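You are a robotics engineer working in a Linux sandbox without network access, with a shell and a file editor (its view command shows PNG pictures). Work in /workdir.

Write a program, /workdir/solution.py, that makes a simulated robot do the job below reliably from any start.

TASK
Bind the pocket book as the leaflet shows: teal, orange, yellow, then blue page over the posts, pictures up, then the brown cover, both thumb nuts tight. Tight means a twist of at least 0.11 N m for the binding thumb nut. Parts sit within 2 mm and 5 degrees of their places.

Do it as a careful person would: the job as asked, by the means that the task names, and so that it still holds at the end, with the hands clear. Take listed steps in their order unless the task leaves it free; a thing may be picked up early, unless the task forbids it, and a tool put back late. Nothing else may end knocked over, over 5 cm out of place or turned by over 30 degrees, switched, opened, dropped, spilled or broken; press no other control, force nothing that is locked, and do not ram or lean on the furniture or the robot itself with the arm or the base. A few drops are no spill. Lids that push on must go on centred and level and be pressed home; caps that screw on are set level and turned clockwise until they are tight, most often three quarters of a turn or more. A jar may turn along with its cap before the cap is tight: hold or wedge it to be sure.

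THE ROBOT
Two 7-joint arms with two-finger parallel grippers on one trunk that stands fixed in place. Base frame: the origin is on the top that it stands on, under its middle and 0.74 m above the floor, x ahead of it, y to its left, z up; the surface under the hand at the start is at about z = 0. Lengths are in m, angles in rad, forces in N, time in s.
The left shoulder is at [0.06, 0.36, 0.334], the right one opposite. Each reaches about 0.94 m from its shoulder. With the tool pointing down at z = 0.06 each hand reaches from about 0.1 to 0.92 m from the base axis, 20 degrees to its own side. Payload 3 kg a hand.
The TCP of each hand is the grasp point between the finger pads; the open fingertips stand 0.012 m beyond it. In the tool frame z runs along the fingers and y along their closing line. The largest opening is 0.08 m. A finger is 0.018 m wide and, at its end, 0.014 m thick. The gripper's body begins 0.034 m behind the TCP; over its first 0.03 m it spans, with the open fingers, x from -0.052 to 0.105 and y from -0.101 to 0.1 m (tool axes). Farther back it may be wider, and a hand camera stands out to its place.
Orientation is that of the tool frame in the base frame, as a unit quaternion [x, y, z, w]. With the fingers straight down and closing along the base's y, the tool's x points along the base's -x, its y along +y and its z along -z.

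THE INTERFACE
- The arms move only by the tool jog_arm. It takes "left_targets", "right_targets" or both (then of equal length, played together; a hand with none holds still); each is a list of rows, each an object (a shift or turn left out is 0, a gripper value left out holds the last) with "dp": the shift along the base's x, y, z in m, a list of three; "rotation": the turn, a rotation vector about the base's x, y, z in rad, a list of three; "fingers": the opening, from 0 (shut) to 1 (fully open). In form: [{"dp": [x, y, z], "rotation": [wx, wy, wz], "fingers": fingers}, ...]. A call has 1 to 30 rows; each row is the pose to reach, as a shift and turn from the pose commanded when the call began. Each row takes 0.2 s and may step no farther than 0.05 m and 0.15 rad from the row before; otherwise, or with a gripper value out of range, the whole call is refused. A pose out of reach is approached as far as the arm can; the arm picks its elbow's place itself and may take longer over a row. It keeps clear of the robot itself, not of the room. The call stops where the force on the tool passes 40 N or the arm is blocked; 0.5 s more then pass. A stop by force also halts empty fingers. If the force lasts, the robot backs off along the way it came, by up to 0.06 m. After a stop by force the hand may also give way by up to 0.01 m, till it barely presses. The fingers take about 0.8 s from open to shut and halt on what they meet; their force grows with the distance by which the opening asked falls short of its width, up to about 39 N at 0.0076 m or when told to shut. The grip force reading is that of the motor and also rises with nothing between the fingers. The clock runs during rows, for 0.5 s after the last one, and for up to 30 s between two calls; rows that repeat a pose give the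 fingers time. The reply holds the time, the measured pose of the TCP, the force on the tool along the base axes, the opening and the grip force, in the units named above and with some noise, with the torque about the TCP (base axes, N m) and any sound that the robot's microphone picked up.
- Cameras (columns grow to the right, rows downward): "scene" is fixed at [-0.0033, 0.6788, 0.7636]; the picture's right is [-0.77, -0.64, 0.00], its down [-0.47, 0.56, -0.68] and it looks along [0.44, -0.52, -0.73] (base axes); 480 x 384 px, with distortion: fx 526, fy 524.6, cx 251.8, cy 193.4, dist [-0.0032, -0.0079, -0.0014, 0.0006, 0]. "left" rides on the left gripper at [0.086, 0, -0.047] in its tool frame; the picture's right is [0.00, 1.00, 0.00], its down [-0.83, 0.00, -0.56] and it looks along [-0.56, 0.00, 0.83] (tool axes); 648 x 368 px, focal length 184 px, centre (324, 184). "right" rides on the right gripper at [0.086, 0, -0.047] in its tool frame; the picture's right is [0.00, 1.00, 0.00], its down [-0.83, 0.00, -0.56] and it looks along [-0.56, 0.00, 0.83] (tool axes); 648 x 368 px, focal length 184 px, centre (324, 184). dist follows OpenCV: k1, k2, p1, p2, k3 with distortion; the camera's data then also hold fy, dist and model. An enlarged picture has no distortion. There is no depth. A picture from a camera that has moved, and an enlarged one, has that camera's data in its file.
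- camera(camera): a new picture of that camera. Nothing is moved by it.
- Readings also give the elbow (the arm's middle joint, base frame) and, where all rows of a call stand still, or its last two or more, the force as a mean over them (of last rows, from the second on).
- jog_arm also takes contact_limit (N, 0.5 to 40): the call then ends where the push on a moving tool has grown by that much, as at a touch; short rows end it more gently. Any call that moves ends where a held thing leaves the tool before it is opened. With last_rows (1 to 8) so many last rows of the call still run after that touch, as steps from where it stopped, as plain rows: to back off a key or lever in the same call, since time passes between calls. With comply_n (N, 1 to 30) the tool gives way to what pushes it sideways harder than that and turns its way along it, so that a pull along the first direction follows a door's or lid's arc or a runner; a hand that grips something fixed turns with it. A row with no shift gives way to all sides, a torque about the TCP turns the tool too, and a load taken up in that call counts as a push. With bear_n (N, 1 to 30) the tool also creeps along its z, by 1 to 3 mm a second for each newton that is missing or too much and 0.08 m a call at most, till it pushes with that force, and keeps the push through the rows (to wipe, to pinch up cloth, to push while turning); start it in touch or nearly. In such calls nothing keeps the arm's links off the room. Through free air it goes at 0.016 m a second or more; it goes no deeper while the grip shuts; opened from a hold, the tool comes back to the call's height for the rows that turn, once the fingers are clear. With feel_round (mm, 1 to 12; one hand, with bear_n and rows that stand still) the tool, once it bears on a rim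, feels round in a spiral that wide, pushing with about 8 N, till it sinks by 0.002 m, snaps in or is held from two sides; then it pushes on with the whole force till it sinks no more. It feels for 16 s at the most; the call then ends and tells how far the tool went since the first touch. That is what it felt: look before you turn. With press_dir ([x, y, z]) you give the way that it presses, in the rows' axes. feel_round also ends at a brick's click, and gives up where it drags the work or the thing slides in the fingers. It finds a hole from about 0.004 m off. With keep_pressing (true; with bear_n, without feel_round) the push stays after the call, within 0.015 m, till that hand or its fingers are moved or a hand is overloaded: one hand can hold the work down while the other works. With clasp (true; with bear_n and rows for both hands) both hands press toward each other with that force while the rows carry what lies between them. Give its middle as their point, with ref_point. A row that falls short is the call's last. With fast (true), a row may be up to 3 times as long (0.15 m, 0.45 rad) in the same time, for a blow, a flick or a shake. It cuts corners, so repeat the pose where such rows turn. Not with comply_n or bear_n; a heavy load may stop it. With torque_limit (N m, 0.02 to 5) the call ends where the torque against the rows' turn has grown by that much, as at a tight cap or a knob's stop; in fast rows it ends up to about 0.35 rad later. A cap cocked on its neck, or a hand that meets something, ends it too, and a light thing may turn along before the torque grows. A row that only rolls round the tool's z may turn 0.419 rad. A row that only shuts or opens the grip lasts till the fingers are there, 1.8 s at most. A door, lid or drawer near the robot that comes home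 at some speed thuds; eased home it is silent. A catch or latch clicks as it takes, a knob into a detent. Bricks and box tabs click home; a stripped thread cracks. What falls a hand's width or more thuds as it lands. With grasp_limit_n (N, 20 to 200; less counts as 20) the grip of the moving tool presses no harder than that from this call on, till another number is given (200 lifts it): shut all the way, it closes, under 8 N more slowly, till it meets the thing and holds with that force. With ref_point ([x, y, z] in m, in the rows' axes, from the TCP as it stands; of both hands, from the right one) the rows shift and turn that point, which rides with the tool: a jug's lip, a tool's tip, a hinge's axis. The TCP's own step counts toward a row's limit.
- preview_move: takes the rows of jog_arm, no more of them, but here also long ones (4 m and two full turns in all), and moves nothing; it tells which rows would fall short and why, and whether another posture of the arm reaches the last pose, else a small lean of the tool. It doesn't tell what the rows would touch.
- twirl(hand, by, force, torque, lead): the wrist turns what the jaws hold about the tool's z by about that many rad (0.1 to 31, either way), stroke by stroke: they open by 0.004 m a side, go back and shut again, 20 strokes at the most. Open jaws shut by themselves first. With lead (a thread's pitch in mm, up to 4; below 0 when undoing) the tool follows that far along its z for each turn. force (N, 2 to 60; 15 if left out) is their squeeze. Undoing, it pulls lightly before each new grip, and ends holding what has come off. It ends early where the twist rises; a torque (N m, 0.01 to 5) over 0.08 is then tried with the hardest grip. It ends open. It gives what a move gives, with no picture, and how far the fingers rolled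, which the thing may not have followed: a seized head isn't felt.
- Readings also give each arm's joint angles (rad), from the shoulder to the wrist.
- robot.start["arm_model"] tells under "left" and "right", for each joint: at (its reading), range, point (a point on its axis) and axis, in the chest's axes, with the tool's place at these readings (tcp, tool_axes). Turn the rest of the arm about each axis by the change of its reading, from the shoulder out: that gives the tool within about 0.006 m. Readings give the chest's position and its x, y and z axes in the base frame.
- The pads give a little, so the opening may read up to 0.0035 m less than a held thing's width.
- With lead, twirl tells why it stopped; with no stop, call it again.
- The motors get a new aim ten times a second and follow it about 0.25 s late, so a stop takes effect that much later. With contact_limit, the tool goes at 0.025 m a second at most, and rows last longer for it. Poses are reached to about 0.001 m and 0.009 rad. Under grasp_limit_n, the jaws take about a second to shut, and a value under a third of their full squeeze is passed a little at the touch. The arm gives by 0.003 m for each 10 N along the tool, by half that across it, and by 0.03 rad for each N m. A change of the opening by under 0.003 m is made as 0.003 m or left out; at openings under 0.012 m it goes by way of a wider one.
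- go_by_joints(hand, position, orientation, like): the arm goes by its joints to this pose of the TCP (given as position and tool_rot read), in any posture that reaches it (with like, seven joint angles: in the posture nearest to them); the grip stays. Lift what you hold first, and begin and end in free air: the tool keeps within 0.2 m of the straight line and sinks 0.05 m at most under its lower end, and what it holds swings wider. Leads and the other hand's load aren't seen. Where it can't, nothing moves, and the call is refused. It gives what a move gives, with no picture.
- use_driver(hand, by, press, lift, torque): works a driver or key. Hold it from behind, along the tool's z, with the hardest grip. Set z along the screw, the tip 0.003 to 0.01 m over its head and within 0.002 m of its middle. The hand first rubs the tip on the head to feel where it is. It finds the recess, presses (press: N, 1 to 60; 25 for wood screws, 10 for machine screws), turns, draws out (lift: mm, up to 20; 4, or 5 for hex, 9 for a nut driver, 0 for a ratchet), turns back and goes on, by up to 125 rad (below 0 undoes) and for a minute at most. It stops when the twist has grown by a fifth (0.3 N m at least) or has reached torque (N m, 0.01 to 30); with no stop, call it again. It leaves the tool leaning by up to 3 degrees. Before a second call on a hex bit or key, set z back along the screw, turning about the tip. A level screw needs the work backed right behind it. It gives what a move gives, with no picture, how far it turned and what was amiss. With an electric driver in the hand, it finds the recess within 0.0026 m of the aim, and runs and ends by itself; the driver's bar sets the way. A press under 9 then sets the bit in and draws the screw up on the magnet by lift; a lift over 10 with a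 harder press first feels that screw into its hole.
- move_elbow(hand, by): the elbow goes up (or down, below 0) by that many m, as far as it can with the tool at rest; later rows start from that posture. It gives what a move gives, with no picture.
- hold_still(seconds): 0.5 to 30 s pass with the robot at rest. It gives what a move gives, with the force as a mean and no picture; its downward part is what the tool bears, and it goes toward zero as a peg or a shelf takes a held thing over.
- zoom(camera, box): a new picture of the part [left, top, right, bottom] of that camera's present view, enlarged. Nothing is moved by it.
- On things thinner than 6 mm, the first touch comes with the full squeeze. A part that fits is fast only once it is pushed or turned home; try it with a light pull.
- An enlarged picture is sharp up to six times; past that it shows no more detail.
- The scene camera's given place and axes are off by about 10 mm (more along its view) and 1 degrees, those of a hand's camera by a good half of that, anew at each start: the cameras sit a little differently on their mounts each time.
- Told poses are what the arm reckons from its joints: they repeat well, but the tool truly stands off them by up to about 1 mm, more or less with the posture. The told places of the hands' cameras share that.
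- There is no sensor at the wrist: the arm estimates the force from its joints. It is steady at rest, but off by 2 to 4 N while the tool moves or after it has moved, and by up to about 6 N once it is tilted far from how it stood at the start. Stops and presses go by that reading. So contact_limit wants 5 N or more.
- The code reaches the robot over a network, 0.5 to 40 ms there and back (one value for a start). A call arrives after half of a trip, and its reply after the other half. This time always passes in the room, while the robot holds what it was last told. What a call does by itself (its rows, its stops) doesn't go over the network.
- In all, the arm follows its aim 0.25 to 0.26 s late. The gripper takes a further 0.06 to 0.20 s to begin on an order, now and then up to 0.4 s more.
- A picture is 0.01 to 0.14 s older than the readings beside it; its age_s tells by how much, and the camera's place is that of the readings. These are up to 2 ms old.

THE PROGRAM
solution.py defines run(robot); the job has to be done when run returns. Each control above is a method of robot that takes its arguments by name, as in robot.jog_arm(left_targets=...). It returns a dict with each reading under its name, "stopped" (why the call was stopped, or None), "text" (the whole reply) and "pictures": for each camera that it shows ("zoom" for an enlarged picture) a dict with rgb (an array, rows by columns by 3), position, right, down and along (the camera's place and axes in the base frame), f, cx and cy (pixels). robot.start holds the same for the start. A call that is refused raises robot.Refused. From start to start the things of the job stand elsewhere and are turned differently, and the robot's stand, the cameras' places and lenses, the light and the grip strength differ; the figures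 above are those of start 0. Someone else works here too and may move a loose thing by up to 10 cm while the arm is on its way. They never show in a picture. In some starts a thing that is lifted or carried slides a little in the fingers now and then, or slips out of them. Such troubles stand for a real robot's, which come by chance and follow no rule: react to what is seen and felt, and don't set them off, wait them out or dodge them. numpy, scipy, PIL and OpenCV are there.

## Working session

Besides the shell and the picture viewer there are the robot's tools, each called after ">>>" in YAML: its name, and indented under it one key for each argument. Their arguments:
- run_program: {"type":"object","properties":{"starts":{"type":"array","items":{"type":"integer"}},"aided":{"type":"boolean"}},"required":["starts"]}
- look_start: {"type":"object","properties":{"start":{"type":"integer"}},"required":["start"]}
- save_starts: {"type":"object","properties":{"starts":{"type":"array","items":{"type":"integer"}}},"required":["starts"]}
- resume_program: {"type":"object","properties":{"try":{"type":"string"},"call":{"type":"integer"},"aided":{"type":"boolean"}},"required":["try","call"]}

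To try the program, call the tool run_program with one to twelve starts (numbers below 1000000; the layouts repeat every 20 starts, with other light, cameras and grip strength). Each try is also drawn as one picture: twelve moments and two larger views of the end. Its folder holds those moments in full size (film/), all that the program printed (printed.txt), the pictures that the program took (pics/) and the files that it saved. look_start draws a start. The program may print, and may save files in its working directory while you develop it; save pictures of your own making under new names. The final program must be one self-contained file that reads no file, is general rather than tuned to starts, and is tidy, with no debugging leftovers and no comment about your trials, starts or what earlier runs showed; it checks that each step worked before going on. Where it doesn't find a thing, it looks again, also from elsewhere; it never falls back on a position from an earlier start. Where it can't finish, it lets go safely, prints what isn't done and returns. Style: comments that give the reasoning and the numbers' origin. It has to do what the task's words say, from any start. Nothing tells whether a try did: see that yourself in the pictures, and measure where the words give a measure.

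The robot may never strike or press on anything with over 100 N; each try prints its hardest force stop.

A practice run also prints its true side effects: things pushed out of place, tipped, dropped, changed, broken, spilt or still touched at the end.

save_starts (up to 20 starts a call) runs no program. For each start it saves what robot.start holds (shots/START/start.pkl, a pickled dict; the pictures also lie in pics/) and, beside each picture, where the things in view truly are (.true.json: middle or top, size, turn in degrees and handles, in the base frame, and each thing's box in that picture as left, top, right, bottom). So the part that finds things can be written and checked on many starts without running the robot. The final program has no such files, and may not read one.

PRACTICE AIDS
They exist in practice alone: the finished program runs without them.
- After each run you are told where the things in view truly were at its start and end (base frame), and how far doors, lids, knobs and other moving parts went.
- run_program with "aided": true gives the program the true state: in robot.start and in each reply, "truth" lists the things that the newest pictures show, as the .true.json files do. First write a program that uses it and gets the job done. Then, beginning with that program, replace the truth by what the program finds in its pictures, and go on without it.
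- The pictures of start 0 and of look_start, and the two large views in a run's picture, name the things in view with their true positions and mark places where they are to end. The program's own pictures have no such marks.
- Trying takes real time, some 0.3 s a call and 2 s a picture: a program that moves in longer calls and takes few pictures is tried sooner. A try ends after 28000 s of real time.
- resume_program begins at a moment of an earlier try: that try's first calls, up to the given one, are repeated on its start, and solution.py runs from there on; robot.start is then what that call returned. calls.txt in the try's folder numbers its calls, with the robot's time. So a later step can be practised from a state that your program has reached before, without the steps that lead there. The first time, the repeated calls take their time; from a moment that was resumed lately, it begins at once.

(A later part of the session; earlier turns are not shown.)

```bash
cd /workdir; cat src/d_hand.py
```

```text
# ---------------------------------------------------------------- the hands

# How far each joint is to stay from its stops, in rad.
EASY = (0.2, 0.2, 0.2, 0.06, 2.0, 0.55, 0.4)
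STRAINED = (0.2, 0.2, 2.1, 0.06, 1.5, 0.2, 0.4)


class Setback(Exception):
    """A step didn't work; the hand withdraws, looks again and tries anew."""


class Cramped(Setback):
    """The fingers find no room at a thing."""


class Hand:
    """One arm with its gripper and camera."""

    FULL_OPENING = 0.08

    def __init__(self, robot, side):
        self.robot, self.side = robot, side
        self.sense = 1 if side == "right" else -1   # the left arm's joints are mirrored
        self.load, self.grip = None, None   # the thing in the grip, and its pose in the tool frame
        self.source = None                  # the tool's pose when it took that thing
        self.shut = False
        self.read(robot.start)
        self.aim, self.landings = self.pose.copy(), 0
        self.lens = View(robot.start["pictures"][side], self)
        self.mount = inverse(self.pose) @ self.lens.told
        self.correction = np.eye(4)
        self.wood = None
        self.surveys = 0
        self.palm = make_palm().at(np.eye(4))
        self.model = {key: np.array(value, float) for key, value in robot.start["arm_model"][side].items()}
        self.chest = np.array(robot.start["chest position"])
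        self.shoulder = self.chest + self.model["point"][0]

    def read(self, reply):
        side = self.side
        self.pose = pose(reply[f"{side}_position"], Rotation.from_quat(reply[f"{side}_tool_rot"]).as_rotvec())
        self.opening = reply[f"{side}_gripper_width"]
        self.fingers = make_fingers(self.opening).at(np.eye(4))
        self.force = np.array(reply.get(f"{side}_mean force", reply[f"{side}_contact_force"]))
        self.angles, self.elbow = np.array(reply[f"{side}_joint angles"]), np.array(reply[f"{side}_elbow"])
        self.stopped = reply.get("stopped")
        if self.load:
            self.load.pose = self.pose @ self.grip

    def bearing(self, point):
        """The direction from the shoulder to a point."""
        return np.arctan2(*(point - self.shoulder)[1::-1])

    def heading(self, frame):
        """A tool pose's yaw, counted so that the wrist needn't pass its stop
        between any two. The middle of its range lies 0.8 rad off the bearing."""
        middle = self.bearing(frame[:3, 3]) + 0.8 * self.sense
        return middle + wrap(yaw_of(frame @ tool((0, 0, 0))) - middle)

    def posture(self, angles, goal, elbow_up):
        """The joint angles nearest to some that bring the tool to a pose, and the
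        elbow's place; None if there are none. With elbow_up, joint 3 is kept at 0."""
        model, straight = self.model, 0.3 * elbow_up * np.eye(7)[2]
        for _ in range(25):
            frame, points, axes = pose(self.chest), [], []
            for point, axis, angle in zip(model["point"], unit(model["axis"]), angles - model["at"]):
                points.append(carry(frame, point))
                axes.append(frame[:3, :3] @ axis)
                joint = pose(point, angle * axis)
                joint[:3, 3] -= joint[:3, :3] @ point
                frame = frame @ joint
            tip = carry(frame, model["tcp"])
            turn = turn_of(goal[:3, :3] @ model["tool_axes"] @ frame[:3, :3].T)
            error = np.array([*(goal[:3, 3] - tip), *(0.3 * turn), -straight @ angles])
            if np.abs(error).max() < MM:
                return angles, points[3]
            slopes = np.vstack([np.cross(axes, tip - np.array(points)).T, 0.3 * np.transpose(axes), straight])
            step = slopes.T @ np.linalg.solve(slopes @ slopes.T + 1e-4 * np.eye(7), error)
            angles = angles + step / max(1, 2 * np.abs(step).max())
        return None, None

    def reaches(self, goal, strained=False):
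        """Whether the arm gets to a pose with its elbow up and its joints well inside
        their ranges. Strained, it may also straighten its wrist and swing its elbow a little."""
        bearing, (low, high) = self.bearing(goal[:3, 3]), self.model["range"].T
        guess = np.array([self.sense * bearing, 0.3, 0, 2.4, 0, 0.8, self.sense * (bearing - self.heading(goal))])
        angles, _ = self.posture(guess, goal, True)
        if angles is not None and (np.minimum(angles - low, high - angles) > EASY).all():
            return True
        angles, _ = self.posture(guess, goal, False) if strained else (None, None)
        return angles is not None and (np.minimum(angles - low, high - angles) > STRAINED).all()

    def elbow_path(self, rows):
        """Where the elbow will pass on some rows, given that the robot moves its joints as little as it can."""
        angles, path = self.angles, [self.elbow]
        for row in rows:
            angles, elbow = self.posture(angles, row, False)
            if angles is None:
                break
            path.append(elbow)

    def way(self, start, goal, step):
        """The rows from one pose to another."""
        shift, yaw = goal[:3, 3] - start[:3, 3], self.heading(goal) - self.heading(start)
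        count = int(np.ceil(abs(yaw) / 0.41))
        upright = np.linalg.norm(start[:3, 2] + UP) + np.linalg.norm(goal[:3, 2] + UP) < 0.03
        if upright and abs(yaw) > 0.15 and np.linalg.norm(shift) < count * MM:
            # A roll about the tool's own z may go at 0.419 rad a row, other turns at 0.15.
            turns = [start @ level((0, 0, 0), -yaw * k / count) for k in range(1, count + 1)]
        else:
            rest = turn_of(inverse(start) @ level((0, 0, 0), -yaw) @ goal)
            angle = np.linalg.norm(rest + yaw * start[2, :3])
            angle = max(angle, np.linalg.norm(rest + yaw * goal[2, :3]))
            count = int(np.ceil(max(np.linalg.norm(shift) / step, angle / 0.135, 1)))
            turns = [level((0, 0, 0), yaw * k / count) @ start @ pose(turn=rest * k / count)
                     for k in range(1, count + 1)]
        for k, row in enumerate(turns, 1):
            row[:3, 3] = start[:3, 3] + shift * k / count
        return turns

    def rows(self, goals, step=0.04):
        """The rows through some poses. The arm lags and would cut corners, so each pose comes twice."""
        rows = [self.aim]
        for goal in goals:
            rows += self.way(rows[-1], goal, step)
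            rows.append(rows[-1])
        return rows[1:]

    def targets(self, rows):
        """Rows as the robot takes them. Past half a turn, a rotation vector must go on growing."""
        turn, targets = np.zeros(3), []
        for row in rows:
            short = turn_of(row @ inverse(self.aim))
            turn = min(short, short - 2 * np.pi * unit(short), key=lambda way: np.linalg.norm(way - turn))
            targets.append({"dp": (row[:3, 3] - self.aim[:3, 3]).tolist(), "rotation": turn.tolist()})
        return targets

    def can_pass(self, *goals):
        """Whether the robot expects to get through some poses; it keeps wide of its own arms."""
        rows = self.rows(goals)
        rows = rows[::-1 - len(rows) // 31][::-1]   # a call has 30 rows at most
        reply = self.robot.preview_move(**{f"{self.side}_targets": self.targets(rows)})
        return "fall short" not in reply["text"]

    def move(self, *goals, step=0.04, opening=None, pressing=False, **limits):
        """Go through poses in straight lines. False if the robot stopped or fell short.

        Rows count from the pose last commanded, which the robot doesn't tell and
        changes at a stop. So that pose is learned again from where the next moves
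        land, unless they are pressing and so land short on purpose."""
        rows = self.rows(goals, step)
        for first in range(0, len(rows), 30):
            targets = self.targets(rows[first:first + 30])
            if opening is not None:
                targets[0]["fingers"], self.shut = opening / self.FULL_OPENING, False
            reply = self.robot.jog_arm(**{f"{self.side}_targets": targets}, **limits)
            self.read(reply)
            self.aim = rows[first:first + 30][-1]
            miss = inverse(self.aim) @ self.pose
            if not self.stopped and "out of reach" in reply["text"] and (
                    np.linalg.norm(miss[:3, 3]) > 2 * MM or np.linalg.norm(turn_of(miss)) > 0.02):
                self.stopped = "its goal is out of reach"
            dev_move(self, self.aim, reply)  #DEV
            if self.stopped:
                self.aim, self.landings = self.pose.copy(), 0
                return False
        if not pressing:
            self.landings = min(self.landings + 1, 6) if np.linalg.norm(miss[:3, 3]) < 3 * MM else 1
            self.aim = self.aim @ pose(miss[:3, 3] / self.landings, turn_of(miss) / self.landings)
        return True

    def go(self, *goals, **options):
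        """A move through free air, which has to arrive."""
        if not self.move(*goals, **options):
            raise Setback(f"the {self.side} hand was stopped: {self.stopped}")
        if np.linalg.norm((self.pose - goals[-1])[:3, 3]) > 10 * MM:
            raise Setback(f"the {self.side} hand fell short of its goal")

    def feel(self, *goals, step=5 * MM, **options):
        """A slow move that ends at a touch; True if there was none. The force
        reading is off by up to 4 N in motion, so a touch is 7 N."""
        return self.move(*goals, step=step, contact_limit=7, **options)

    def set_fingers(self, opening, squeeze=200):
        row = {"fingers": opening / self.FULL_OPENING}
        self.read(self.robot.jog_arm(**{f"{self.side}_targets": [row]}, grasp_limit_n=squeeze))
        self.shut = opening == 0

    def grasp(self, width, squeeze):
        """Shut on a thing of known width. The pads give, so the opening may read 3.5 mm less."""
        self.set_fingers(0, squeeze)
        if not -3.5 * MM < self.opening - width < 1.5 * MM:
            raise Setback(f"the {self.side} hand's grip reads {self.opening:.4f} m instead of {width:.4f} m")

    def raise_elbow(self, drift):
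        """Moving as little as it can, the arm lets its elbow drift sideways, which shows
        in joint 3. Puts the elbow up again if that is more than drift; True if it did."""
        if abs(self.angles[2]) < drift:
            return False
        dev_note("   swivel", self.side, self.angles, self.elbow)  #DEV
        self.read(self.robot.move_elbow(hand=self.side, by=0.3))
        dev_note("   raised", self.angles, self.elbow, p6(inverse(self.aim) @ self.pose))  #DEV
        return True

    def camera_to(self, point, distance, yaw, tilt):
        """The tool pose that has a point in the middle of the camera's picture."""
        camera = tool((0, 0, 0), yaw, tilt) @ self.mount @ self.correction
        return tool(point - carry(camera, (0, 0, distance)), yaw, tilt)

    def picture(self, box):
        size = self.lens.rgb.shape[1::-1]
        box = [int(np.clip(value, 0, limit)) for value, limit in zip(box, size * 2)]
        reply = self.robot.zoom(camera=self.side, box=box)
        body = Thing("body", self.palm.blocks[:1])
        view = View(reply["pictures"]["zoom"], self, [self.fingers.at(self.pose), body.at(self.pose)])
        dev_view(self, view, reply)  #DEV
        return view

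    def look(self, *things, margin=8 * MM):
        """An enlarged picture of where some things are believed to be."""
        self.lens.told = self.pose @ self.mount
        pixels, depth = self.lens.project(np.concatenate([thing.points for thing in things]))
        border = (margin * self.lens.f / depth)[:, None]
        size = np.array(self.lens.rgb.shape[1::-1])
        # Past six times an enlargement shows no more, so no box is smaller than a sixth.
        low = np.clip((pixels - border).min(0), 0, size * 5 / 6)
        high = np.clip((pixels + border).max(0), size / 6, size)
        middle, half = (low + high) / 2, np.maximum((high - low) / 2, size / 12)
        return self.picture([*(middle - half), *(middle + half)])
```

```bash
cd /workdir; cat src/b_sight.py src/c_search.py
```

```text
# ---------------------------------------------------------------- pictures

class View:
    """A picture of a hand's camera. Its place is the told one, corrected by
    what that hand has learned about its camera's mount."""

    def __init__(self, picture, hand, hiders=()):
        self.rgb = np.asarray(picture["rgb"], np.float32)
        self.f = float(picture["f"])
        self.centre = np.array([picture["cx"], picture["cy"]], float) - 0.5
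        self.told = np.eye(4)
        self.told[:3, :3] = Rotation.from_matrix(
            np.array([picture["right"], picture["down"], picture["along"]]).T).as_matrix()
        self.told[:3, 3] = picture["position"]
        self.hand, self.hiders = hand, hiders

    @property
    def frame(self):
        return self.told @ self.hand.correction

    def project(self, points):
        """The pixels of points, and their depths."""
        local = carry(inverse(self.frame), points)
        depth = np.maximum(local[..., 2], 1e-3)
        return self.centre + self.f * local[..., :2] / depth[..., None], depth

    def shows(self, pixels, margin=2):
        limit = np.array(self.rgb.shape[1::-1]) - 1 - margin
        return ((pixels >= margin) & (pixels <= limit)).all(-1)

    def colours(self, pixels):
        """The colours at a two-dimensional array of pixels."""
        return cv2.remap(self.rgb, pixels.astype(np.float32), None, cv2.INTER_LINEAR,
                         borderMode=cv2.BORDER_REPLICATE)

    def outline(self, thing, others):
        """The visible points of a thing's edges: places, pixels, depths and
        the edges' normals in the picture."""
        eye = self.frame[:3, 3]
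        points, tangents = thing.edges(eye)
        pixels, depth = self.project(points)
        along = self.project(points + MM * tangents)[0] - pixels
        # An edge that runs toward the camera is too short in the picture to tell anything.
        keep = self.shows(pixels) & (np.linalg.norm(along, axis=1) > 0.25 * MM * self.f / depth)
        for hider in [thing, *self.hiders, *others]:
            if keep.any():
                keep[keep] = ~hider.hides(points[keep], eye)
        return points[keep], pixels[keep], depth[keep], unit(along[keep]) @ [[0, 1], [-1, 0]]

    def find_edges(self, pixels, normals, spread):
        """Look across each expected edge for steps in colour. Gives how far off
        they lie (a mean that favours strong steps within about spread pixels)
        and a weight from 0 to 1 for having found one."""
        blur = max(1.0, 0.12 * spread.mean())
        reach = int(2.5 * spread.mean() + 3 * blur + 2)
        offsets = np.arange(-reach, reach + 1)
        line = pixels[:, None] + offsets[:, None] * normals[:, None]
        aside = 1.5 * blur * (normals @ [[0, 1], [-1, 0]])[:, None]
        profile = sum(self.colours(line + k * aside) for k in (-1, 0, 1)) / 3
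        slope = ndimage.gaussian_filter1d(profile, blur, axis=1, order=1) * 2.5 * max(blur, 1.3)
        # A shadow changes brightness but hardly hue, so a change of hue counts more.
        smooth = ndimage.gaussian_filter1d(profile, blur, axis=1)
        tone = unit(smooth + 10)
        plain = (slope ** 2).sum(2)
        hue = plain - (slope * tone).sum(2) ** 2
        step = np.sqrt(np.maximum(plain + 6 * hue, 0))
        before, here, after = step[:, :-2], step[:, 1:-1], step[:, 2:]
        peak = (here > before) & (here >= after)
        where = offsets[1:-1] + peak * (after - before) / np.maximum(4 * here - 2 * before - 2 * after, 1e-9)
        here = here / (smooth[:, 1:-1].mean(2) + 40)
        # Wood grain and camera noise give steps of up to about 0.15.
        strength = peak * here ** 3 / (here ** 3 + 0.25 ** 3) * np.sqrt(here / (here.max(1, keepdims=True) + 1e-9))
        votes = strength * np.exp(-0.5 * (where / spread[:, None]) ** 2)
        total = votes.sum(1)
        return (votes * where).sum(1) / (total + 1e-9), np.minimum(total, 1)


def support(thing, views, others=(), tolerance=0.5 * MM):
    """The share of a thing's visible edges that the pictures bear out."""
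    weights = [np.zeros(10)]   # a glimpse of a few points is no proof
    for view in views:
        _, pixels, depth, normals = view.outline(thing, others)
        if len(pixels):
            weights.append(view.find_edges(pixels, normals, np.maximum(tolerance * view.f / depth, 0.8))[1])
    return np.concatenate(weights).mean()


def fit(things, slacks, views, reach, others=(), calibrate=False):
    """Move things till their edges lie on the edges in the pictures.

    A thing's slack says how far it may be from its present pose (m and rad,
    in its own axes); reach is how far off the edges are looked for at first.
    With calibrate, the mount of the camera that took the views is fitted too."""
    hand = views[0].hand
    priors = [thing.pose.copy() for thing in things]
    stiffness = np.concatenate(slacks) ** -2.0
    if calibrate:
        # The task gives a hand camera's error as a good half of 10 mm and 1 degree.
        stiffness = np.concatenate([stiffness, np.repeat([6 * MM, 0.012], 3) ** -2.0])
    for spread in [reach, *np.geomspace(reach, 0.3 * MM, 9), 0.3 * MM]:
        strays = [inverse(prior) @ thing.pose for prior, thing in zip(priors, things)]
        strays += [hand.correction] * calibrate
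        normal = np.diag(stiffness)
        pull = -stiffness * np.concatenate([[*s[:3, 3], *turn_of(s)] for s in strays])
        for view in views:
            frame = view.frame
            for k, thing in enumerate(things):
                hiders = [*others, *(t for t in things if t is not thing)]
                points, pixels, depth, normals = view.outline(thing, hiders)
                if not len(points):
                    continue
                window = np.maximum(spread * view.f / depth, 1.0)
                offset, weight = view.find_edges(pixels, normals, window)
                # How far an edge moves in the picture for a move of its point, in camera axes.
                slant = (normals * (pixels - view.centre)).sum(1) / view.f
                gain = np.column_stack([normals, -slant]) * (view.f / depth)[:, None]
                own = gain @ frame[:3, :3].T @ thing.pose[:3, :3]
                rows = np.zeros((len(points), len(stiffness)))
                rows[:, 6 * k:6 * k + 6] = np.hstack([own, np.cross(carry(inverse(thing.pose), points), own)])
                if calibrate:
                    rows[:, -6:] = -np.hstack([gain, np.cross(carry(inverse(frame), points), gain)])
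                weighted = rows * (weight / window ** 2)[:, None]
                normal += weighted.T @ rows
                pull += weighted.T @ offset
        steps = np.linalg.solve(normal, pull).reshape(-1, 6)
        for thing, step in zip(things, steps):
            thing.pose = thing.pose @ pose(step[:3], step[3:])
        if calibrate:
            hand.correction = hand.correction @ pose(steps[-1, :3], steps[-1, 3:])


# ---------------------------------------------------------------- searching

# Hues as log(red / green) and log(blue / green), less those of the table's
# wood in the same camera. That takes out the light and the camera's cast.
# Yellow has a second entry for where it is so bright that it washes out.
HUES = [("table", 0, 0), ("plywood", -0.09, 0.03), ("back", -0.12, 0.12), ("board", -0.18, 0.29),
        ("teal", -0.45, 0.28), ("orange", 0.23, -0.30), ("yellow", -0.15, -0.28), ("yellow", -0.25, -0.07),
        ("blue", -0.48, 0.68), ("brown", 0.04, 0.18), ("nut", 0.04, -0.55)]


def tones(rgb):
    """Brightness and the two hue values, all logarithmic."""
    logs = np.log(rgb + 8)
    return np.stack([logs.mean(-1), logs[..., 0] - logs[..., 1], logs[..., 2] - logs[..., 1]], -1)


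def likeness(hues, name):
    """From 0 to 1: how much more the hues look like this thing's than like any other's."""
    odds = [np.exp(-((hues - hue) ** 2).sum(-1) / (2 * 0.1 ** 2)) + 1e-30 for _, *hue in HUES]
    return sum(odd for odd, entry in zip(odds, HUES) if entry[0] == name) / sum(odds)


class Chart:
    """What some views show of a plane, drawn to scale: its hues, brightness and edges."""

    def __init__(self, views, plane, size, cell=2 * MM):
        self.plane, self.cell = plane, cell
        x, y = np.meshgrid(*[np.arange(-side / 2, side / 2, cell) for side in size], indexing="ij")
        points = carry(plane, np.stack([x, y, 0 * x], -1))
        self.points = points
        self.hues = np.zeros((*x.shape, 2), np.float32)
        self.light = np.zeros(x.shape, np.float32)
        self.edges = np.zeros(x.shape, np.complex64)
        best = np.zeros(x.shape)
        for view in views:
            eye = view.frame[:3, 3]
            pixels, depth = view.project(points)
            seen = view.shows(pixels)
            if not seen.any():
                continue
            for hider in view.hiders:
                seen[seen] = ~hider.hides(points[seen], eye)
            soft = cv2.GaussianBlur(view.rgb, (0, 0), max(0.5, 0.35 * cell * view.f / np.median(depth)))
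            tone = tones(cv2.remap(soft, pixels.astype(np.float32), None, cv2.INTER_LINEAR,
                                   borderMode=cv2.BORDER_REPLICATE))
            # Squaring doubles the slope's angle, so that an edge's two sides count alike.
            slope = np.gradient(tone * (1, 2.5, 2.5), axis=0) + 1j * np.gradient(tone * (1, 2.5, 2.5), axis=1)
            doubled = (slope ** 2).sum(-1)
            # Each cell is taken from the view that sees it best.
            detail = ndimage.binary_erosion(seen) * view.f / np.linalg.norm(points - eye, axis=-1) ** 2
            better = detail > best
            best[better] = detail[better]
            self.hues[better] = (tone[..., 1:] - view.hand.wood)[better]
            self.light[better] = (tone[..., 0] - np.median(tone[..., 0][seen]))[better]
            self.edges[better] = (doubled / (np.abs(doubled) + 0.1 ** 2))[better]

    def search(self, name, shape, count):
        """The best places for a block's outline filled with the named hue: a list
        of scores (0 to 2) and poses in the plane. Half turns aren't told apart."""
        like = likeness(self.hues, name).astype(np.float32)
        radius = int(np.hypot(*shape.half[:2]) / self.cell) + 4
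        steps = np.arange(-radius, radius + 1) * self.cell
        grid = np.stack([*np.meshgrid(steps, steps, indexing="ij"), np.zeros((len(steps),) * 2)], -1)
        pillar = Block((0, 0), 2 * shape.half[:2] / MM, (-500, 500), shape.radius / MM)
        yaws = [0.0] if shape.round else np.radians(np.arange(-90, 90, 5))

        def match(field, kernel):
            return cv2.filter2D(np.ascontiguousarray(field), -1, kernel.astype(np.float32),
                                borderType=cv2.BORDER_CONSTANT)

        scores = []
        for yaw in yaws:
            gap = pillar.gap(carry(level((0, 0, 0), -yaw), grid)) / self.cell
            band = np.exp(-0.5 * (gap / 0.8) ** 2)
            slope = np.gradient(gap, axis=0) + 1j * np.gradient(gap, axis=1)
            rim = band / band.sum() * slope ** 2
            inside, around = gap < -0.5, (gap > 1) & (gap < 3.5)
            scores.append(match(self.edges.real, rim.real) + match(self.edges.imag, rim.imag)
                          + match(like, inside / inside.sum() - 0.5 * around / around.sum()))
        score, which = np.max(scores, 0), np.argmax(scores, 0)
        found = []
        for _ in range(count):
            i, j = np.unravel_index(score.argmax(), score.shape)
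            found.append((score[i, j], pose(self.points[i, j], turn_of(self.plane)) @ level((0, 0, 0), yaws[which[i, j]])))
            near = int(15 * MM / self.cell)
            score[max(i - near, 0):i + near + 1, max(j - near, 0):j + near + 1] = -1
        return found


# How far a fit may move a thing from its guess: x, y, z in m, then the turns in rad.
FLAT = np.array([0.01, 0.01, 0.001, 0.005, 0.005, 0.1])
LOOSE = np.array([0.01, 0.01, 0.01, 0.3, 0.3, 0.2])


def best_fit(thing, guesses, slack, views, reach, others, enough=1.0):
    """Fit a thing from each guess in turn, or till one's support is enough.
    Leaves it at the best result and gives that one's support."""
    best = -1
    for guess in guesses:
        twin = thing.at(guess)
        # A guess at the wrong height is right in one view only, so that one comes first.
        for some in [views[:1], views][:len(views)]:
            fit([twin], [slack], some, reach, others)
        score = support(twin, views, others)
        if score > best:
            best, thing.pose = score, twin.pose
        if best >= enough:
            break
    return best


def along_sight(frame, view, height):
    """A pose slid along the camera's line of sight to a height."""
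    sight = view.frame[:3, 3] - frame[:3, 3]
    return pose(sight * (height - frame[2, 3]) / sight[2]) @ frame


def sheet_guesses(top, thickness, leaning=False):
    """Ways for a flat part to lie with the middle of its top face at a pose."""
    leans = [(0, 0, 0)] + leaning * [(0.3, 0, 0), (-0.3, 0, 0), (0, 0.2, 0), (0, -0.2, 0),
                                     (0.65, 0, 0), (-0.65, 0, 0), (np.pi, 0, 0)]
    half = pose((0, 0, -thickness * MM / 2))
    return [top @ half @ level((0, 0, 0), yaw) @ pose(turn=lean) @ half for yaw in (0, np.pi) for lean in leans]


def nut_guesses(middle):
    """Ways for a nut to lie round a point: upright, leaning, on its side or upside down."""
    return [level(middle, 2 * np.pi * k / count) @ pose(turn=(0, lean, 0)) @ pose((0, 0, -8 * MM))
            for lean, count in [(0, 1), (np.pi / 4, 8), (np.pi / 2, 8), (np.pi, 1)] for k in range(count)]


def find_leaflet(chart):
    """The leaflet is a large white patch, and white has the hue of the board's grey mat.
    Of the lines that touch the patch from the robot's side, its foot is the one nearest its middle."""
    white = ndimage.binary_opening(likeness(chart.hues, "board") > 0.5, iterations=2)
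    labels, count = ndimage.label(white)
    large = [k for k in range(1, count + 1) if (labels == k).sum() * chart.cell ** 2 > 0.06 ** 2]
    if not large:
        return None
    points = chart.points[np.isin(labels, large)]
    spans = {yaw: carry(level((0, 0, 0), -yaw), points) for yaw in np.radians(np.arange(-25, 26))}
    yaw = min(spans, key=lambda yaw: spans[yaw][:, 0].mean() - spans[yaw][:, 0].min())
    front = spans[yaw][:, 0].min()
    foot = spans[yaw][spans[yaw][:, 0] < front + 0.03, 1]
    # The fingers may hide either end, so what isn't seen of its width is added on both sides.
    width = LEAFLET_WIDTH + abs(LEAFLET_WIDTH - np.ptp(foot) / MM)
    return make_leaflet(width).at(level((0, 0, 0), yaw)
                                  @ pose((front, (foot.min() + foot.max()) / 2, 0), (0, -np.pi / 3, 0)))
```

```bash
cd /workdir; cat dev/hooks.py; cat dev/mock.py; cat dev/build.py
```

```text
# ---------------------------------------------------------------- DEV hooks
import pickle as _pk, traceback as _tb, time as _time
np.set_printoptions(precision=2, suppress=True, linewidth=220)
_D = dict(out=None, truth=None, clock=0, calls=0, views=[], elbow={}, job=None)
class _Stop(Exception): pass
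def p6(T): return np.r_[T[:3, 3] * 1000, np.degrees(turn_of(T))]
def _true(thing):
    if not _D['truth'] or thing.pose is None: return ''
    key = {'book': 'back', 'board': 'board'}.get(thing.name, thing.name)
    c = [t for t in _D['truth'] if key in t['name']]
    if not c: return ''
    mid = carry(thing.pose, {'nut': (0, 0, .007), 'book': (0, 0, .0137), 'board': (0, 0, .0095), 'brown': (0, 0, .002)}.get(thing.name, (0, -.004, .0015)))
    t = min(c, key=lambda t: np.linalg.norm(t['centre'] - mid))
    return ' err%s%s tilt %d/%d' % (np.round((mid - t['centre']) * 1000, 1), '' if key == 'nut' else ' yaw %.1f' % np.degrees(wrap(yaw_of(thing.pose) - np.radians(t['yaw'] + 90))), np.degrees(lean_of(thing.pose)) + .5, t['tilt'])
def dev_note(*a):
    a = ['%s@%s%s' % (x.name, None if x.pose is None else np.round(p6(x.pose), 1), _true(x)) if isinstance(x, Thing) else x for x in a]
    print('%3d %5.1f' % (_D['calls'], _D['clock']), *a, file=_D['out'], flush=True)
def dev_rel(nut):
    T = _D['truth']
    if not T: return ''
    n = [t for t in T if 'nut' in t['name']]; b = [t for t in T if 'back' in t['name']]
    if not n or not b: return ''
    n = min(n, key=lambda t: np.linalg.norm((t['centre'] - nut.place)[:2]))
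    return 'rel %d nz %.0f book %d' % ((n['yaw'] - b[0]['yaw']) % 360, n['centre'][2] * 1000, b[0]['yaw'] + 90)
def dev_view(hand, view, reply):
    j = _D['job']
    _D['views'].append(dict(call=_D['calls'], side=hand.side, told=view.told, f=view.f, centre=view.centre, tool=hand.pose, opening=hand.opening, correction=hand.correction, wood=hand.wood,
                            truth=reply.get('truth'), bound=j.bound, things=[(t.name, t.pose.copy()) for t in j.things()], leaflet=j.leaflet and j.leaflet.pose, posts=j.posts))
def dev_stroke(job, squeeze, widths):
    r = ''
    if _D['truth'] and DEV_REL:
        job.right.robot.zoom(camera='right', box=[270, 150, 378, 211]); n = min(job.on_post.values(), key=lambda n: np.linalg.norm(n.place - job.right.pose[:3, 3])); r = dev_rel(n)
    dev_note('   stroke', squeeze, ' '.join('%.1f' % (w * 1000) for w in widths), r)
DEV_REL = True
def dev_move(hand, goal, reply):
    if 'out of reach' in reply['text']: dev_note('   OOR', [l for l in reply['text'].splitlines() if 'out of reach' in l][0][:200])
    miss = (hand.pose - goal)[:3, 3] * 1000
    if hand.stopped or np.linalg.norm(miss) > 4: dev_note('   move', hand.side, 'at', p6(hand.pose), 'miss', miss, 'F', hand.force, str(hand.stopped)[:110])
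def dev_stage(job, stage):
    dev_note('STAGE', stage, job.leaflet or '', 'cpu %.0f' % _time.process_time())
    if stage in DEV_STOP: raise _Stop()
    if stage in DEV_HOOK: DEV_HOOK[stage](job)
class _Robot:
    def __init__(s, r):
        s._r, s.Refused, s.start = r, r.Refused, dict(r.start); _D['truth'] = r.start.get('truth')
        if 'left' not in (r.start.get('pictures') or {}):
            s.start['pictures'] = {h: r.camera(camera=h)['pictures'][h] for h in ('left', 'right')}
    def __getattr__(s, name):
        def call(**kw):
            try: r = getattr(s._r, name)(**kw)
            except s.Refused as e: dev_note('REFUSED', name, e); raise
            _D['calls'] += 1; _D['clock'] = r.get('clock', _D['clock'])
            if r.get('truth'): _D['truth'] = r['truth']
            for k in r:
                if any(w in k for w in ('sound', 'heard', 'leant', 'crack', 'click', 'thud', 'microphone')): dev_note('   SOUND', k, str(r[k])[:100])
                elif k not in _D.setdefault('keys', set()) and not any(w in k for w in ('times;', 'stopped in', 'fall short', 'every row', 'joints allow')): _D['keys'].add(k); _D['calls'] > 1 and dev_note('   newkey', k, str(r[k])[:100])
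            if name == 'preview_move' and 'fall short' in r['text']: dev_note('   preview', r['text'][:170])
            for h in ('left', 'right'):
                if h + '_elbow' in r:
                    e = np.array(r[h + '_elbow']); m = _D['elbow'].setdefault(h, [e.copy(), e.copy()]); np.minimum(m[0], e, m[0]); np.maximum(m[1], e, m[1])
            return r
        return call
_run, _init = run, Binder.__init__
def _init2(s, robot): _init(s, robot); _D['job'] = s
Binder.__init__ = _init2
DEV_STOP, DEV_HOOK = (), {}
def run(robot):
    _D['out'] = open('dbg.txt', 'w')
    try: _run(_Robot(robot))
    except _Stop: pass
    except Exception: dev_note('CRASH', _tb.format_exc()); print('CRASH')
    dev_note('END elbows', _D['elbow'], 'cpu %.0f' % _time.process_time())
    _pk.dump(_D['views'], open('views.pkl', 'wb'))
"""mock world: kinematic robot + truth-based vision.  python3 dev/mock.py layout [scenario] [-v]"""
import sys,glob,pickle,json,time,traceback,os
os.environ['OMP_NUM_THREADS']='1'; os.environ['OPENBLAS_NUM_THREADS']='1'
import numpy as np
exec(open('/workdir/dev/plan.py').read())
VERB[0]='-v' in sys.argv
W=None
def dev_note(*a):
    if VERB[0]: print('%3d %5.1f'%(W.calls,W.clock),*['%s@%s'%(x.name,None if x.pose is None else np.round(p6(x.pose),1)) if isinstance(x,Thing) else x for x in a])
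def dev_view(*a): pass
def dev_rel(n): return ''
def dev_stroke(j,s,w): dev_note('  stroke',s,np.round(np.array(w)*1000,1))
HOOK={}
def dev_stage(j,s):
    dev_note('STAGE',s); W.stages.append((s,int(W.clock)))
    if s in HOOK: HOOK[s](j)
TILTED={1:pose((.217,-.0337,.0052),np.radians([-66.8,-12.1,134.7])),17:pose((.3777,-.0927,.011),np.radians([-1.6,90,1.6]))}
class World:
    class Refused(Exception): pass
    def __init__(s,n,seed=0):
        s.rng=np.random.default_rng(seed); s.start=pickle.load(open(f'/workdir/shots/{n}/start.pkl','rb'))
        b,N=setup(n,0); s.calls=s.clock=0; s.stages=[]; s.warn={}; s.drops=[]; s.dropper=None
        s.board,s.book,s.sheets,s.leaflet,s.bound=b.board,b.book,b.sheets,b.leaflet,0
        s.home=b.home; s.nuts=[]
        for t in N:
            c=np.array(t['centre'])
            if t['tilt']<5: P=level((c[0],c[1],c[2]-.007))
            elif n in TILTED: P=TILTED[n]
            else:
                P=level(c,np.radians(t['yaw']+ (0 if n==19 else 180)) if n==19 else 0)@pose(turn=(0,np.radians(t['tilt']),0))@pose((0,0,-.007))
            s.nuts.append(make_nut().at(P))
            s.nuts[-1].pose=raised(P,max(0,-s.nuts[-1].points[:,2].min()))
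        if len(s.nuts)<2: s.nuts.append(make_nut().at(level((.23,-.1,.009))))
        s.gaps={}   # id(nut) -> [post,gap]
        s.h={k:Hand(s,k) for k in('left','right')}
        for h in s.h.values(): h.held=None; h.cmd=h.pose.copy()
        s.ymin=0
    def all(s): return [s.board,s.book,*s.sheets.values(),*s.nuts]
    def note(s,w):
        if w not in s.warn: s.warn[w]=s.calls; dev_note('!!',w)
    def reply(s,stopped=None,text='ok'):
        s.calls+=1; r=dict(stopped=stopped,text=text,clock=s.clock)
        for k,h in s.h.items():
            r.update({k+'_position':h.pose[:3,3].copy(),k+'_tool_rot':Rotation.from_matrix(h.pose[:3,:3]).as_quat(),k+'_gripper_width':h.opening+getattr(h,'ripple',0),
                      k+'_contact_force':[0,0,0],k+'_joint angles':h.angles,k+'_elbow':h.elbow})
        return r
    def ik(s,h,angles,goal):
        a,e=h.posture(angles,goal,False); lo,hi=h.model['range'].T
        if a is not None and (np.minimum(a-lo,hi-a)>0).all(): return a,e
        g=angles.copy(); g[[2,4]]=0; a,e=h.posture(g,goal,True)
        if a is not None and (np.minimum(a-lo,hi-a)>0).all() and np.abs(a-angles).max()<.9: return a,e
        return None,None
    def rows(s,kw):
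        side='left' if 'left_targets' in kw else 'right'; h=s.h[side]; out=[]
        for t in kw[side+'_targets']:
            P=pose(turn=t.get('rotation',(0,0,0)))@h.cmd; P[:3,3]=h.cmd[:3,3]+t.get('dp',(0,0,0)); out.append((P,t.get('fingers')))
        assert len(out)<=30
        return h,out
    def preview_move(s,**kw):
        h,rows=s.rows(kw); a=h.angles; prev=h.cmd
        for P,_ in rows:
            for Q in h.way(prev,P,.05):
                a,e=s.ik(h,a,Q)
                if a is None: return s.reply(text='would fall short')
            prev=P
        return s.reply()
    def move_elbow(s,hand,by):
        h=s.h[hand]; a,e=h.posture(h.angles,h.pose,True); s.clock+=2
        if a is not None: h.angles,h.elbow=a,e
        return s.reply()
    def zoom(s,camera,box):
        assert box[2]>box[0] and box[3]>box[1],box
        h=s.h[camera]; T=h.pose@h.mount; k=min(648/(box[2]-box[0]),368/(box[3]-box[1]))
        r=s.reply(); r['pictures']={'zoom':dict(rgb=np.zeros((368,648,3),np.uint8),f=184*k,cx=324+(324-(box[0]+box[2])/2)*k,cy=184+(184-(box[1]+box[3])/2)*k,right=T[:3,0],down=T[:3,1],along=T[:3,2],position=T[:3,3])}
        s.clock+=.3; return r
    def foot(s,p): return carry(s.book.pose,np.array([*POSTS[p],stack_height(s.bound)])*MM)
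    def sync(s):
        for n in s.nuts:
            if id(n) in s.gaps: p,g=s.gaps[id(n)]; n.pose=level(s.foot(p)+max(g,0)*UP)
    def ground(s,pt,but):
        hs=np.arange(.06,0,-MM/2); line=np.column_stack([np.tile(pt[:2],(len(hs),1)),hs])
        return max(hs[t.gap(line)<=0].max(initial=0) for t in s.all() if t is not but)
    def settle(s,t):
        if t is s.book: t.pose=level((*t.place[:2],.019),yaw_of(t.pose)); s.sync()
        elif t.name=='nut':
            if id(t) in s.gaps: return
            l=lean_of(t.pose); z=s.ground(t.place,t)
            if l<.45: t.pose=level((*t.place[:2],z))
            else:
                ax=t.pose[:3,2]; t.pose=level(t.place,np.arctan2(ax[1],ax[0]))@pose(turn=(0,.68 if l<1.2 else np.pi/2,0)); t.pose=raised(t.pose,z-t.points[:,2].min())
        elif np.linalg.norm((t.place-s.book.place)[:2])<2*MM:
            if ORDER[s.bound]!=t.name: s.note('wrong order')
            s.bound+=1; s.book=make_book(s.bound).at(s.book.pose); del s.sheets[t.name]; s.last=t; t.pose=raised(s.book.pose,stack_height(s.bound-1)*MM)
        else: s.rest_sheet(t)
    def rest_sheet(s,t):
        from scipy.optimize import linprog
        t.pose=level((*t.place[:2],0),yaw_of(t.pose)); g=np.array([(x,y,0) for x in np.linspace(-.06,.06,25) for y in np.linspace(-.026,.026,14)])
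        P=carry(t.pose,g); hs=np.arange(.05,0,-MM); L=np.concatenate([np.repeat(P[:,None,:2],len(hs),1),np.tile(hs[None,:,None],(len(P),1,1))],2)
        H=np.max([(o.gap(L)<=0)*hs for o in s.all() if o is not t],axis=(0,2))
        r=linprog([1,0,-.001],A_ub=-np.column_stack([np.ones(len(g)),g[:,0],g[:,1]]),b_ub=-H,bounds=[(None,None)]*3).x
        t.pose=raised(t.pose,r[0]+.3*MM)@pose(turn=(np.arctan(r[2]),-np.arctan(r[1]),0)); dev_note('  sheet rests',t)
    def fingers(s,h,val):
        s.clock+=1
        if val*.08>=h.opening-1e-6 or val>0:
            h.opening=val*.08; h.ripple=0
            if h.held: t,h.held=h.held,None; s.settle(t)
            return
        if h.held: return
        pad=np.array([(x,y,z) for x in(-8,0,8) for z in np.arange(-4,12.1,1) for y in np.arange(-h.opening/MM/2,h.opening/MM/2,.5)])*MM
        best=None
        for t in s.all()[1:]:
            ins=t.gap(carry(h.pose,pad))<=0
            if ins.any():
                w=np.ptp(pad[ins,1])+.5*MM
                if best is None or w>best[0]: best=(w,t,(pad[ins,1].max()+pad[ins,1].min())/2)
        if not best: h.opening=0; return
        w,t,c=best; h.opening=w-.8*MM; h.held=t
        if id(t) not in s.gaps: t.pose=pose(-c*h.pose[:3,1])@t.pose
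        h.rel=inverse(h.pose)@t.pose; s.sync()
    def jog_arm(s,contact_limit=None,grasp_limit_n=None,**kw):
        h,rows=s.rows(kw); prev=h.cmd; s.clock+=.5
        for P,f in rows:
            d=inverse(prev)@P; tv=turn_of(d)
            if np.linalg.norm(d[:3,3])>.0501 or (np.linalg.norm(tv)>.1501 and not(np.linalg.norm(tv[:2])<.02 and abs(tv[2])<=.419)): raise s.Refused('row too long %s'%p6(d))
            if f is not None and not 0<=f<=1: raise s.Refused('fingers')
            prev=P
        for P,f in rows:
            if f is not None: s.fingers(h,f)
            s.clock+=max(.2,np.linalg.norm((P-h.pose)[:3,3])/.025 if contact_limit else 0)
            if np.allclose(P,h.pose): continue
            a,e=s.ik(h,h.angles,P)
            if a is None: s.note('out of reach '+h.side+str(np.round(p6(P)))); h.cmd=h.pose.copy(); return s.reply(text='out of reach')
            if h.side=='right':
                s.ymin=min(s.ymin,e[1])
                if e[1]<s.home[1,3]-.75+.10: s.note('ELBOW WALL')
            t=h.held; F,Pm=make_fingers(h.opening).at(P),h.palm.at(P); o=s.h['left' if h.side=='right' else 'right']
            hit=[x for x in s.all() if x is not t and not(t is s.book and id(x) in s.gaps) and min(F.distance(x),Pm.distance(x))<-.3*MM]
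            if not t and h.opening<MM and contact_limit:
                for x in [x for x in hit if x.name in ORDER]:
                    if abs((P-h.pose)[2,3])<MM: x.pose=pose((P-h.pose)[:3,3])@x.pose; hit.remove(x); s.pushed=x
            if F.points[:,2].min()<0: hit.append(Thing('table',[Block((0,0),(1,1),(0,1))]))
            if hit and contact_limit: h.cmd=h.pose.copy(); dev_note('  touch',[x.name for x in hit]); return s.reply('touch')
            for x in hit: s.note(f'{h.side} hits {x.name}')
            for x in [s.leaflet,o.palm.at(o.pose),make_fingers(o.opening).at(o.pose)]:
                if min(F.distance(x),Pm.distance(x))<0: s.note(f'{h.side} HITS {x.name}'); dev_note('  at',np.round(p6(P)),round(min(F.distance(x),Pm.distance(x))*1000))
            if t and id(t) in s.gaps:
                rec=s.gaps[id(t)]; turn=turn_of(inverse(h.pose)@P)[2]; rec[1]-=turn*PITCH
                if rec[1]<-.5*MM:
                    if not o.held: s.note('nut seated while book free')
                    h.slid=getattr(h,'slid',s.rng.uniform(0,1))+(-.5*MM-rec[1])/PITCH; rec[1]=-.5*MM; h.ripple=.45*MM*(.5-.5*np.cos(12*h.slid))
            elif t:
                t.pose=P@h.rel
                if t.name=='nut':
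                    for p in (0,1):
                        d=t.place-s.foot(p)
                        if np.linalg.norm(d[:2])<1.5*MM and d[2]<4.6*MM: s.gaps[id(t)]=[p,4.6*MM]; s.sync(); h.pose=h.cmd=raised(P,4.6*MM-d[2]); return s.reply('touch')
                elif t is not s.book and s.dropper and s.dropper(s,t,P):
                    h.held=None; h.opening=0; h.pose=h.cmd=P; h.angles,h.elbow=a,e; s.settle(t); s.drops.append(t.name); return s.reply('the held thing left the tool')
            h.pose,h.angles,h.elbow=P,a,e; s.sync()
        if getattr(s,'pushed',None) and not contact_limit: s.rest_sheet(s.pushed); s.pushed=None
        h.cmd=rows[-1][0]; return s.reply()
    def true(s,t):
        if t.name in('book','posts'): return s.book.pose
        if t.name=='board': return s.board.pose
        if t.name=='nut': return min(s.nuts,key=lambda n:np.linalg.norm(n.place-t.place)).pose
        return s.sheets[t.name].pose if t.name in s.sheets else raised(s.book.pose,stack_height(ORDER.index(t.name))*MM)
def fit(things,slacks,views,reach,others=(),calibrate=False):
    for t in things:
        T=W.true(t)
        if np.linalg.norm((T-t.pose)[:3,3])<3*reach+2*MM: t.pose=T@pose(W.rng.normal(0,.1*MM,3))
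def support(t,views,others=(),tolerance=0):
    T=W.true(t); inview=sum(v.shows(v.project(t.points)[0]).sum() for v in views)
    return .8 if np.linalg.norm((T-t.pose)[:3,3])<MM and abs(T[2,2]-t.pose[2,2])<.01 and inview>30 else .2
def _ci(s,views,plane,size,cell=2*MM): s.plane,s.size=plane,size
def _cs(s,name,shape,count):
    L=W.nuts if name=='nut' else [W.board] if name=='board' else [W.sheets[name]] if name in W.sheets else [W.book]
    out=[]
    for t in L:
        c=carry(t.pose,t.blocks[0].middle); e=W.h['right' if name=='nut' else 'left']; eye=(e.pose@e.mount)[:3,3]
        c=c+(eye-c)*(s.plane[2,3]-c[2])/(eye-c)[2]
        if (np.abs(c-s.plane[:3,3])[:2]<np.array(s.size)/2).all(): out.append((1.5,level(c,0 if name=='nut' else yaw_of(t.pose))))
    return (out or [(0,s.plane)])[:count]
Chart.__init__,Chart.search=_ci,_cs
def find_leaflet(chart): return W.leaflet
def tones(rgb): return np.zeros((2,2,3))
def trial(n,scen='',seed=0):
    global W
    W=World(n,seed); t0=time.time(); out=[]
    import builtins; pr=builtins.print
    globals()['print']=lambda *a,**k: (out.append(' '.join(map(str,a))) if not VERB[0] else pr(*a))
    HOOK.clear()
    if 'drop' in scen:
        W.dropper=lambda w,t,P: len(w.drops)<4 and P[2,3]>.05 and np.linalg.norm((t.place-w.book.place)[:2])>.05 and w.rng.random()<.06
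        def stop(j): raise KeyboardInterrupt
        HOOK['nuts']=stop
    try: run(W)
    except KeyboardInterrupt: pass
    except Exception: out.append(traceback.format_exc()[-700:])
    globals()['print']=pr
    print(f'L{n} {scen}{seed} bound {W.bound} gaps',[round(g[1]*1000,1) for g in W.gaps.values()],'book off %.1f'%(np.linalg.norm((W.book.place-W.home[:3,3]))*1000),'t',int(W.clock),'calls',W.calls,'elbow %.2f/%.2f'%(W.ymin,W.home[1,3]-.75),'cpu',int(time.time()-t0),W.drops or '',W.warn or '',flush=True)
    from collections import Counter
    for l,c in Counter(out).items():
        if 'both nuts are tight' not in l: print('     ',c,'x',l[:800],flush=True)
if __name__=='__main__':
    A=[a for a in sys.argv[1:] if a!='-v']
    for n in A[0].split(','): trial(int(n)%20,A[1] if len(A)>1 else '',int(n)//20)
"""build.py final | dev [extra.py ...] ['python line']"""
import sys,glob,os
src=''.join(open(f).read() for f in sorted(glob.glob('/workdir/src/*.py')))
if sys.argv[1]=='final': src=''.join(l for l in src.splitlines(True) if '#DEV' not in l)
else:
    src+=open('/workdir/dev/hooks.py').read()
    for a in sys.argv[2:]: src+='\n'+(open(a).read() if os.path.exists(a) else a)+'\n'
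compile(src,'solution.py','exec'); open('/workdir/solution.py','w').write(src); print(len(src.splitlines()),'lines')
```

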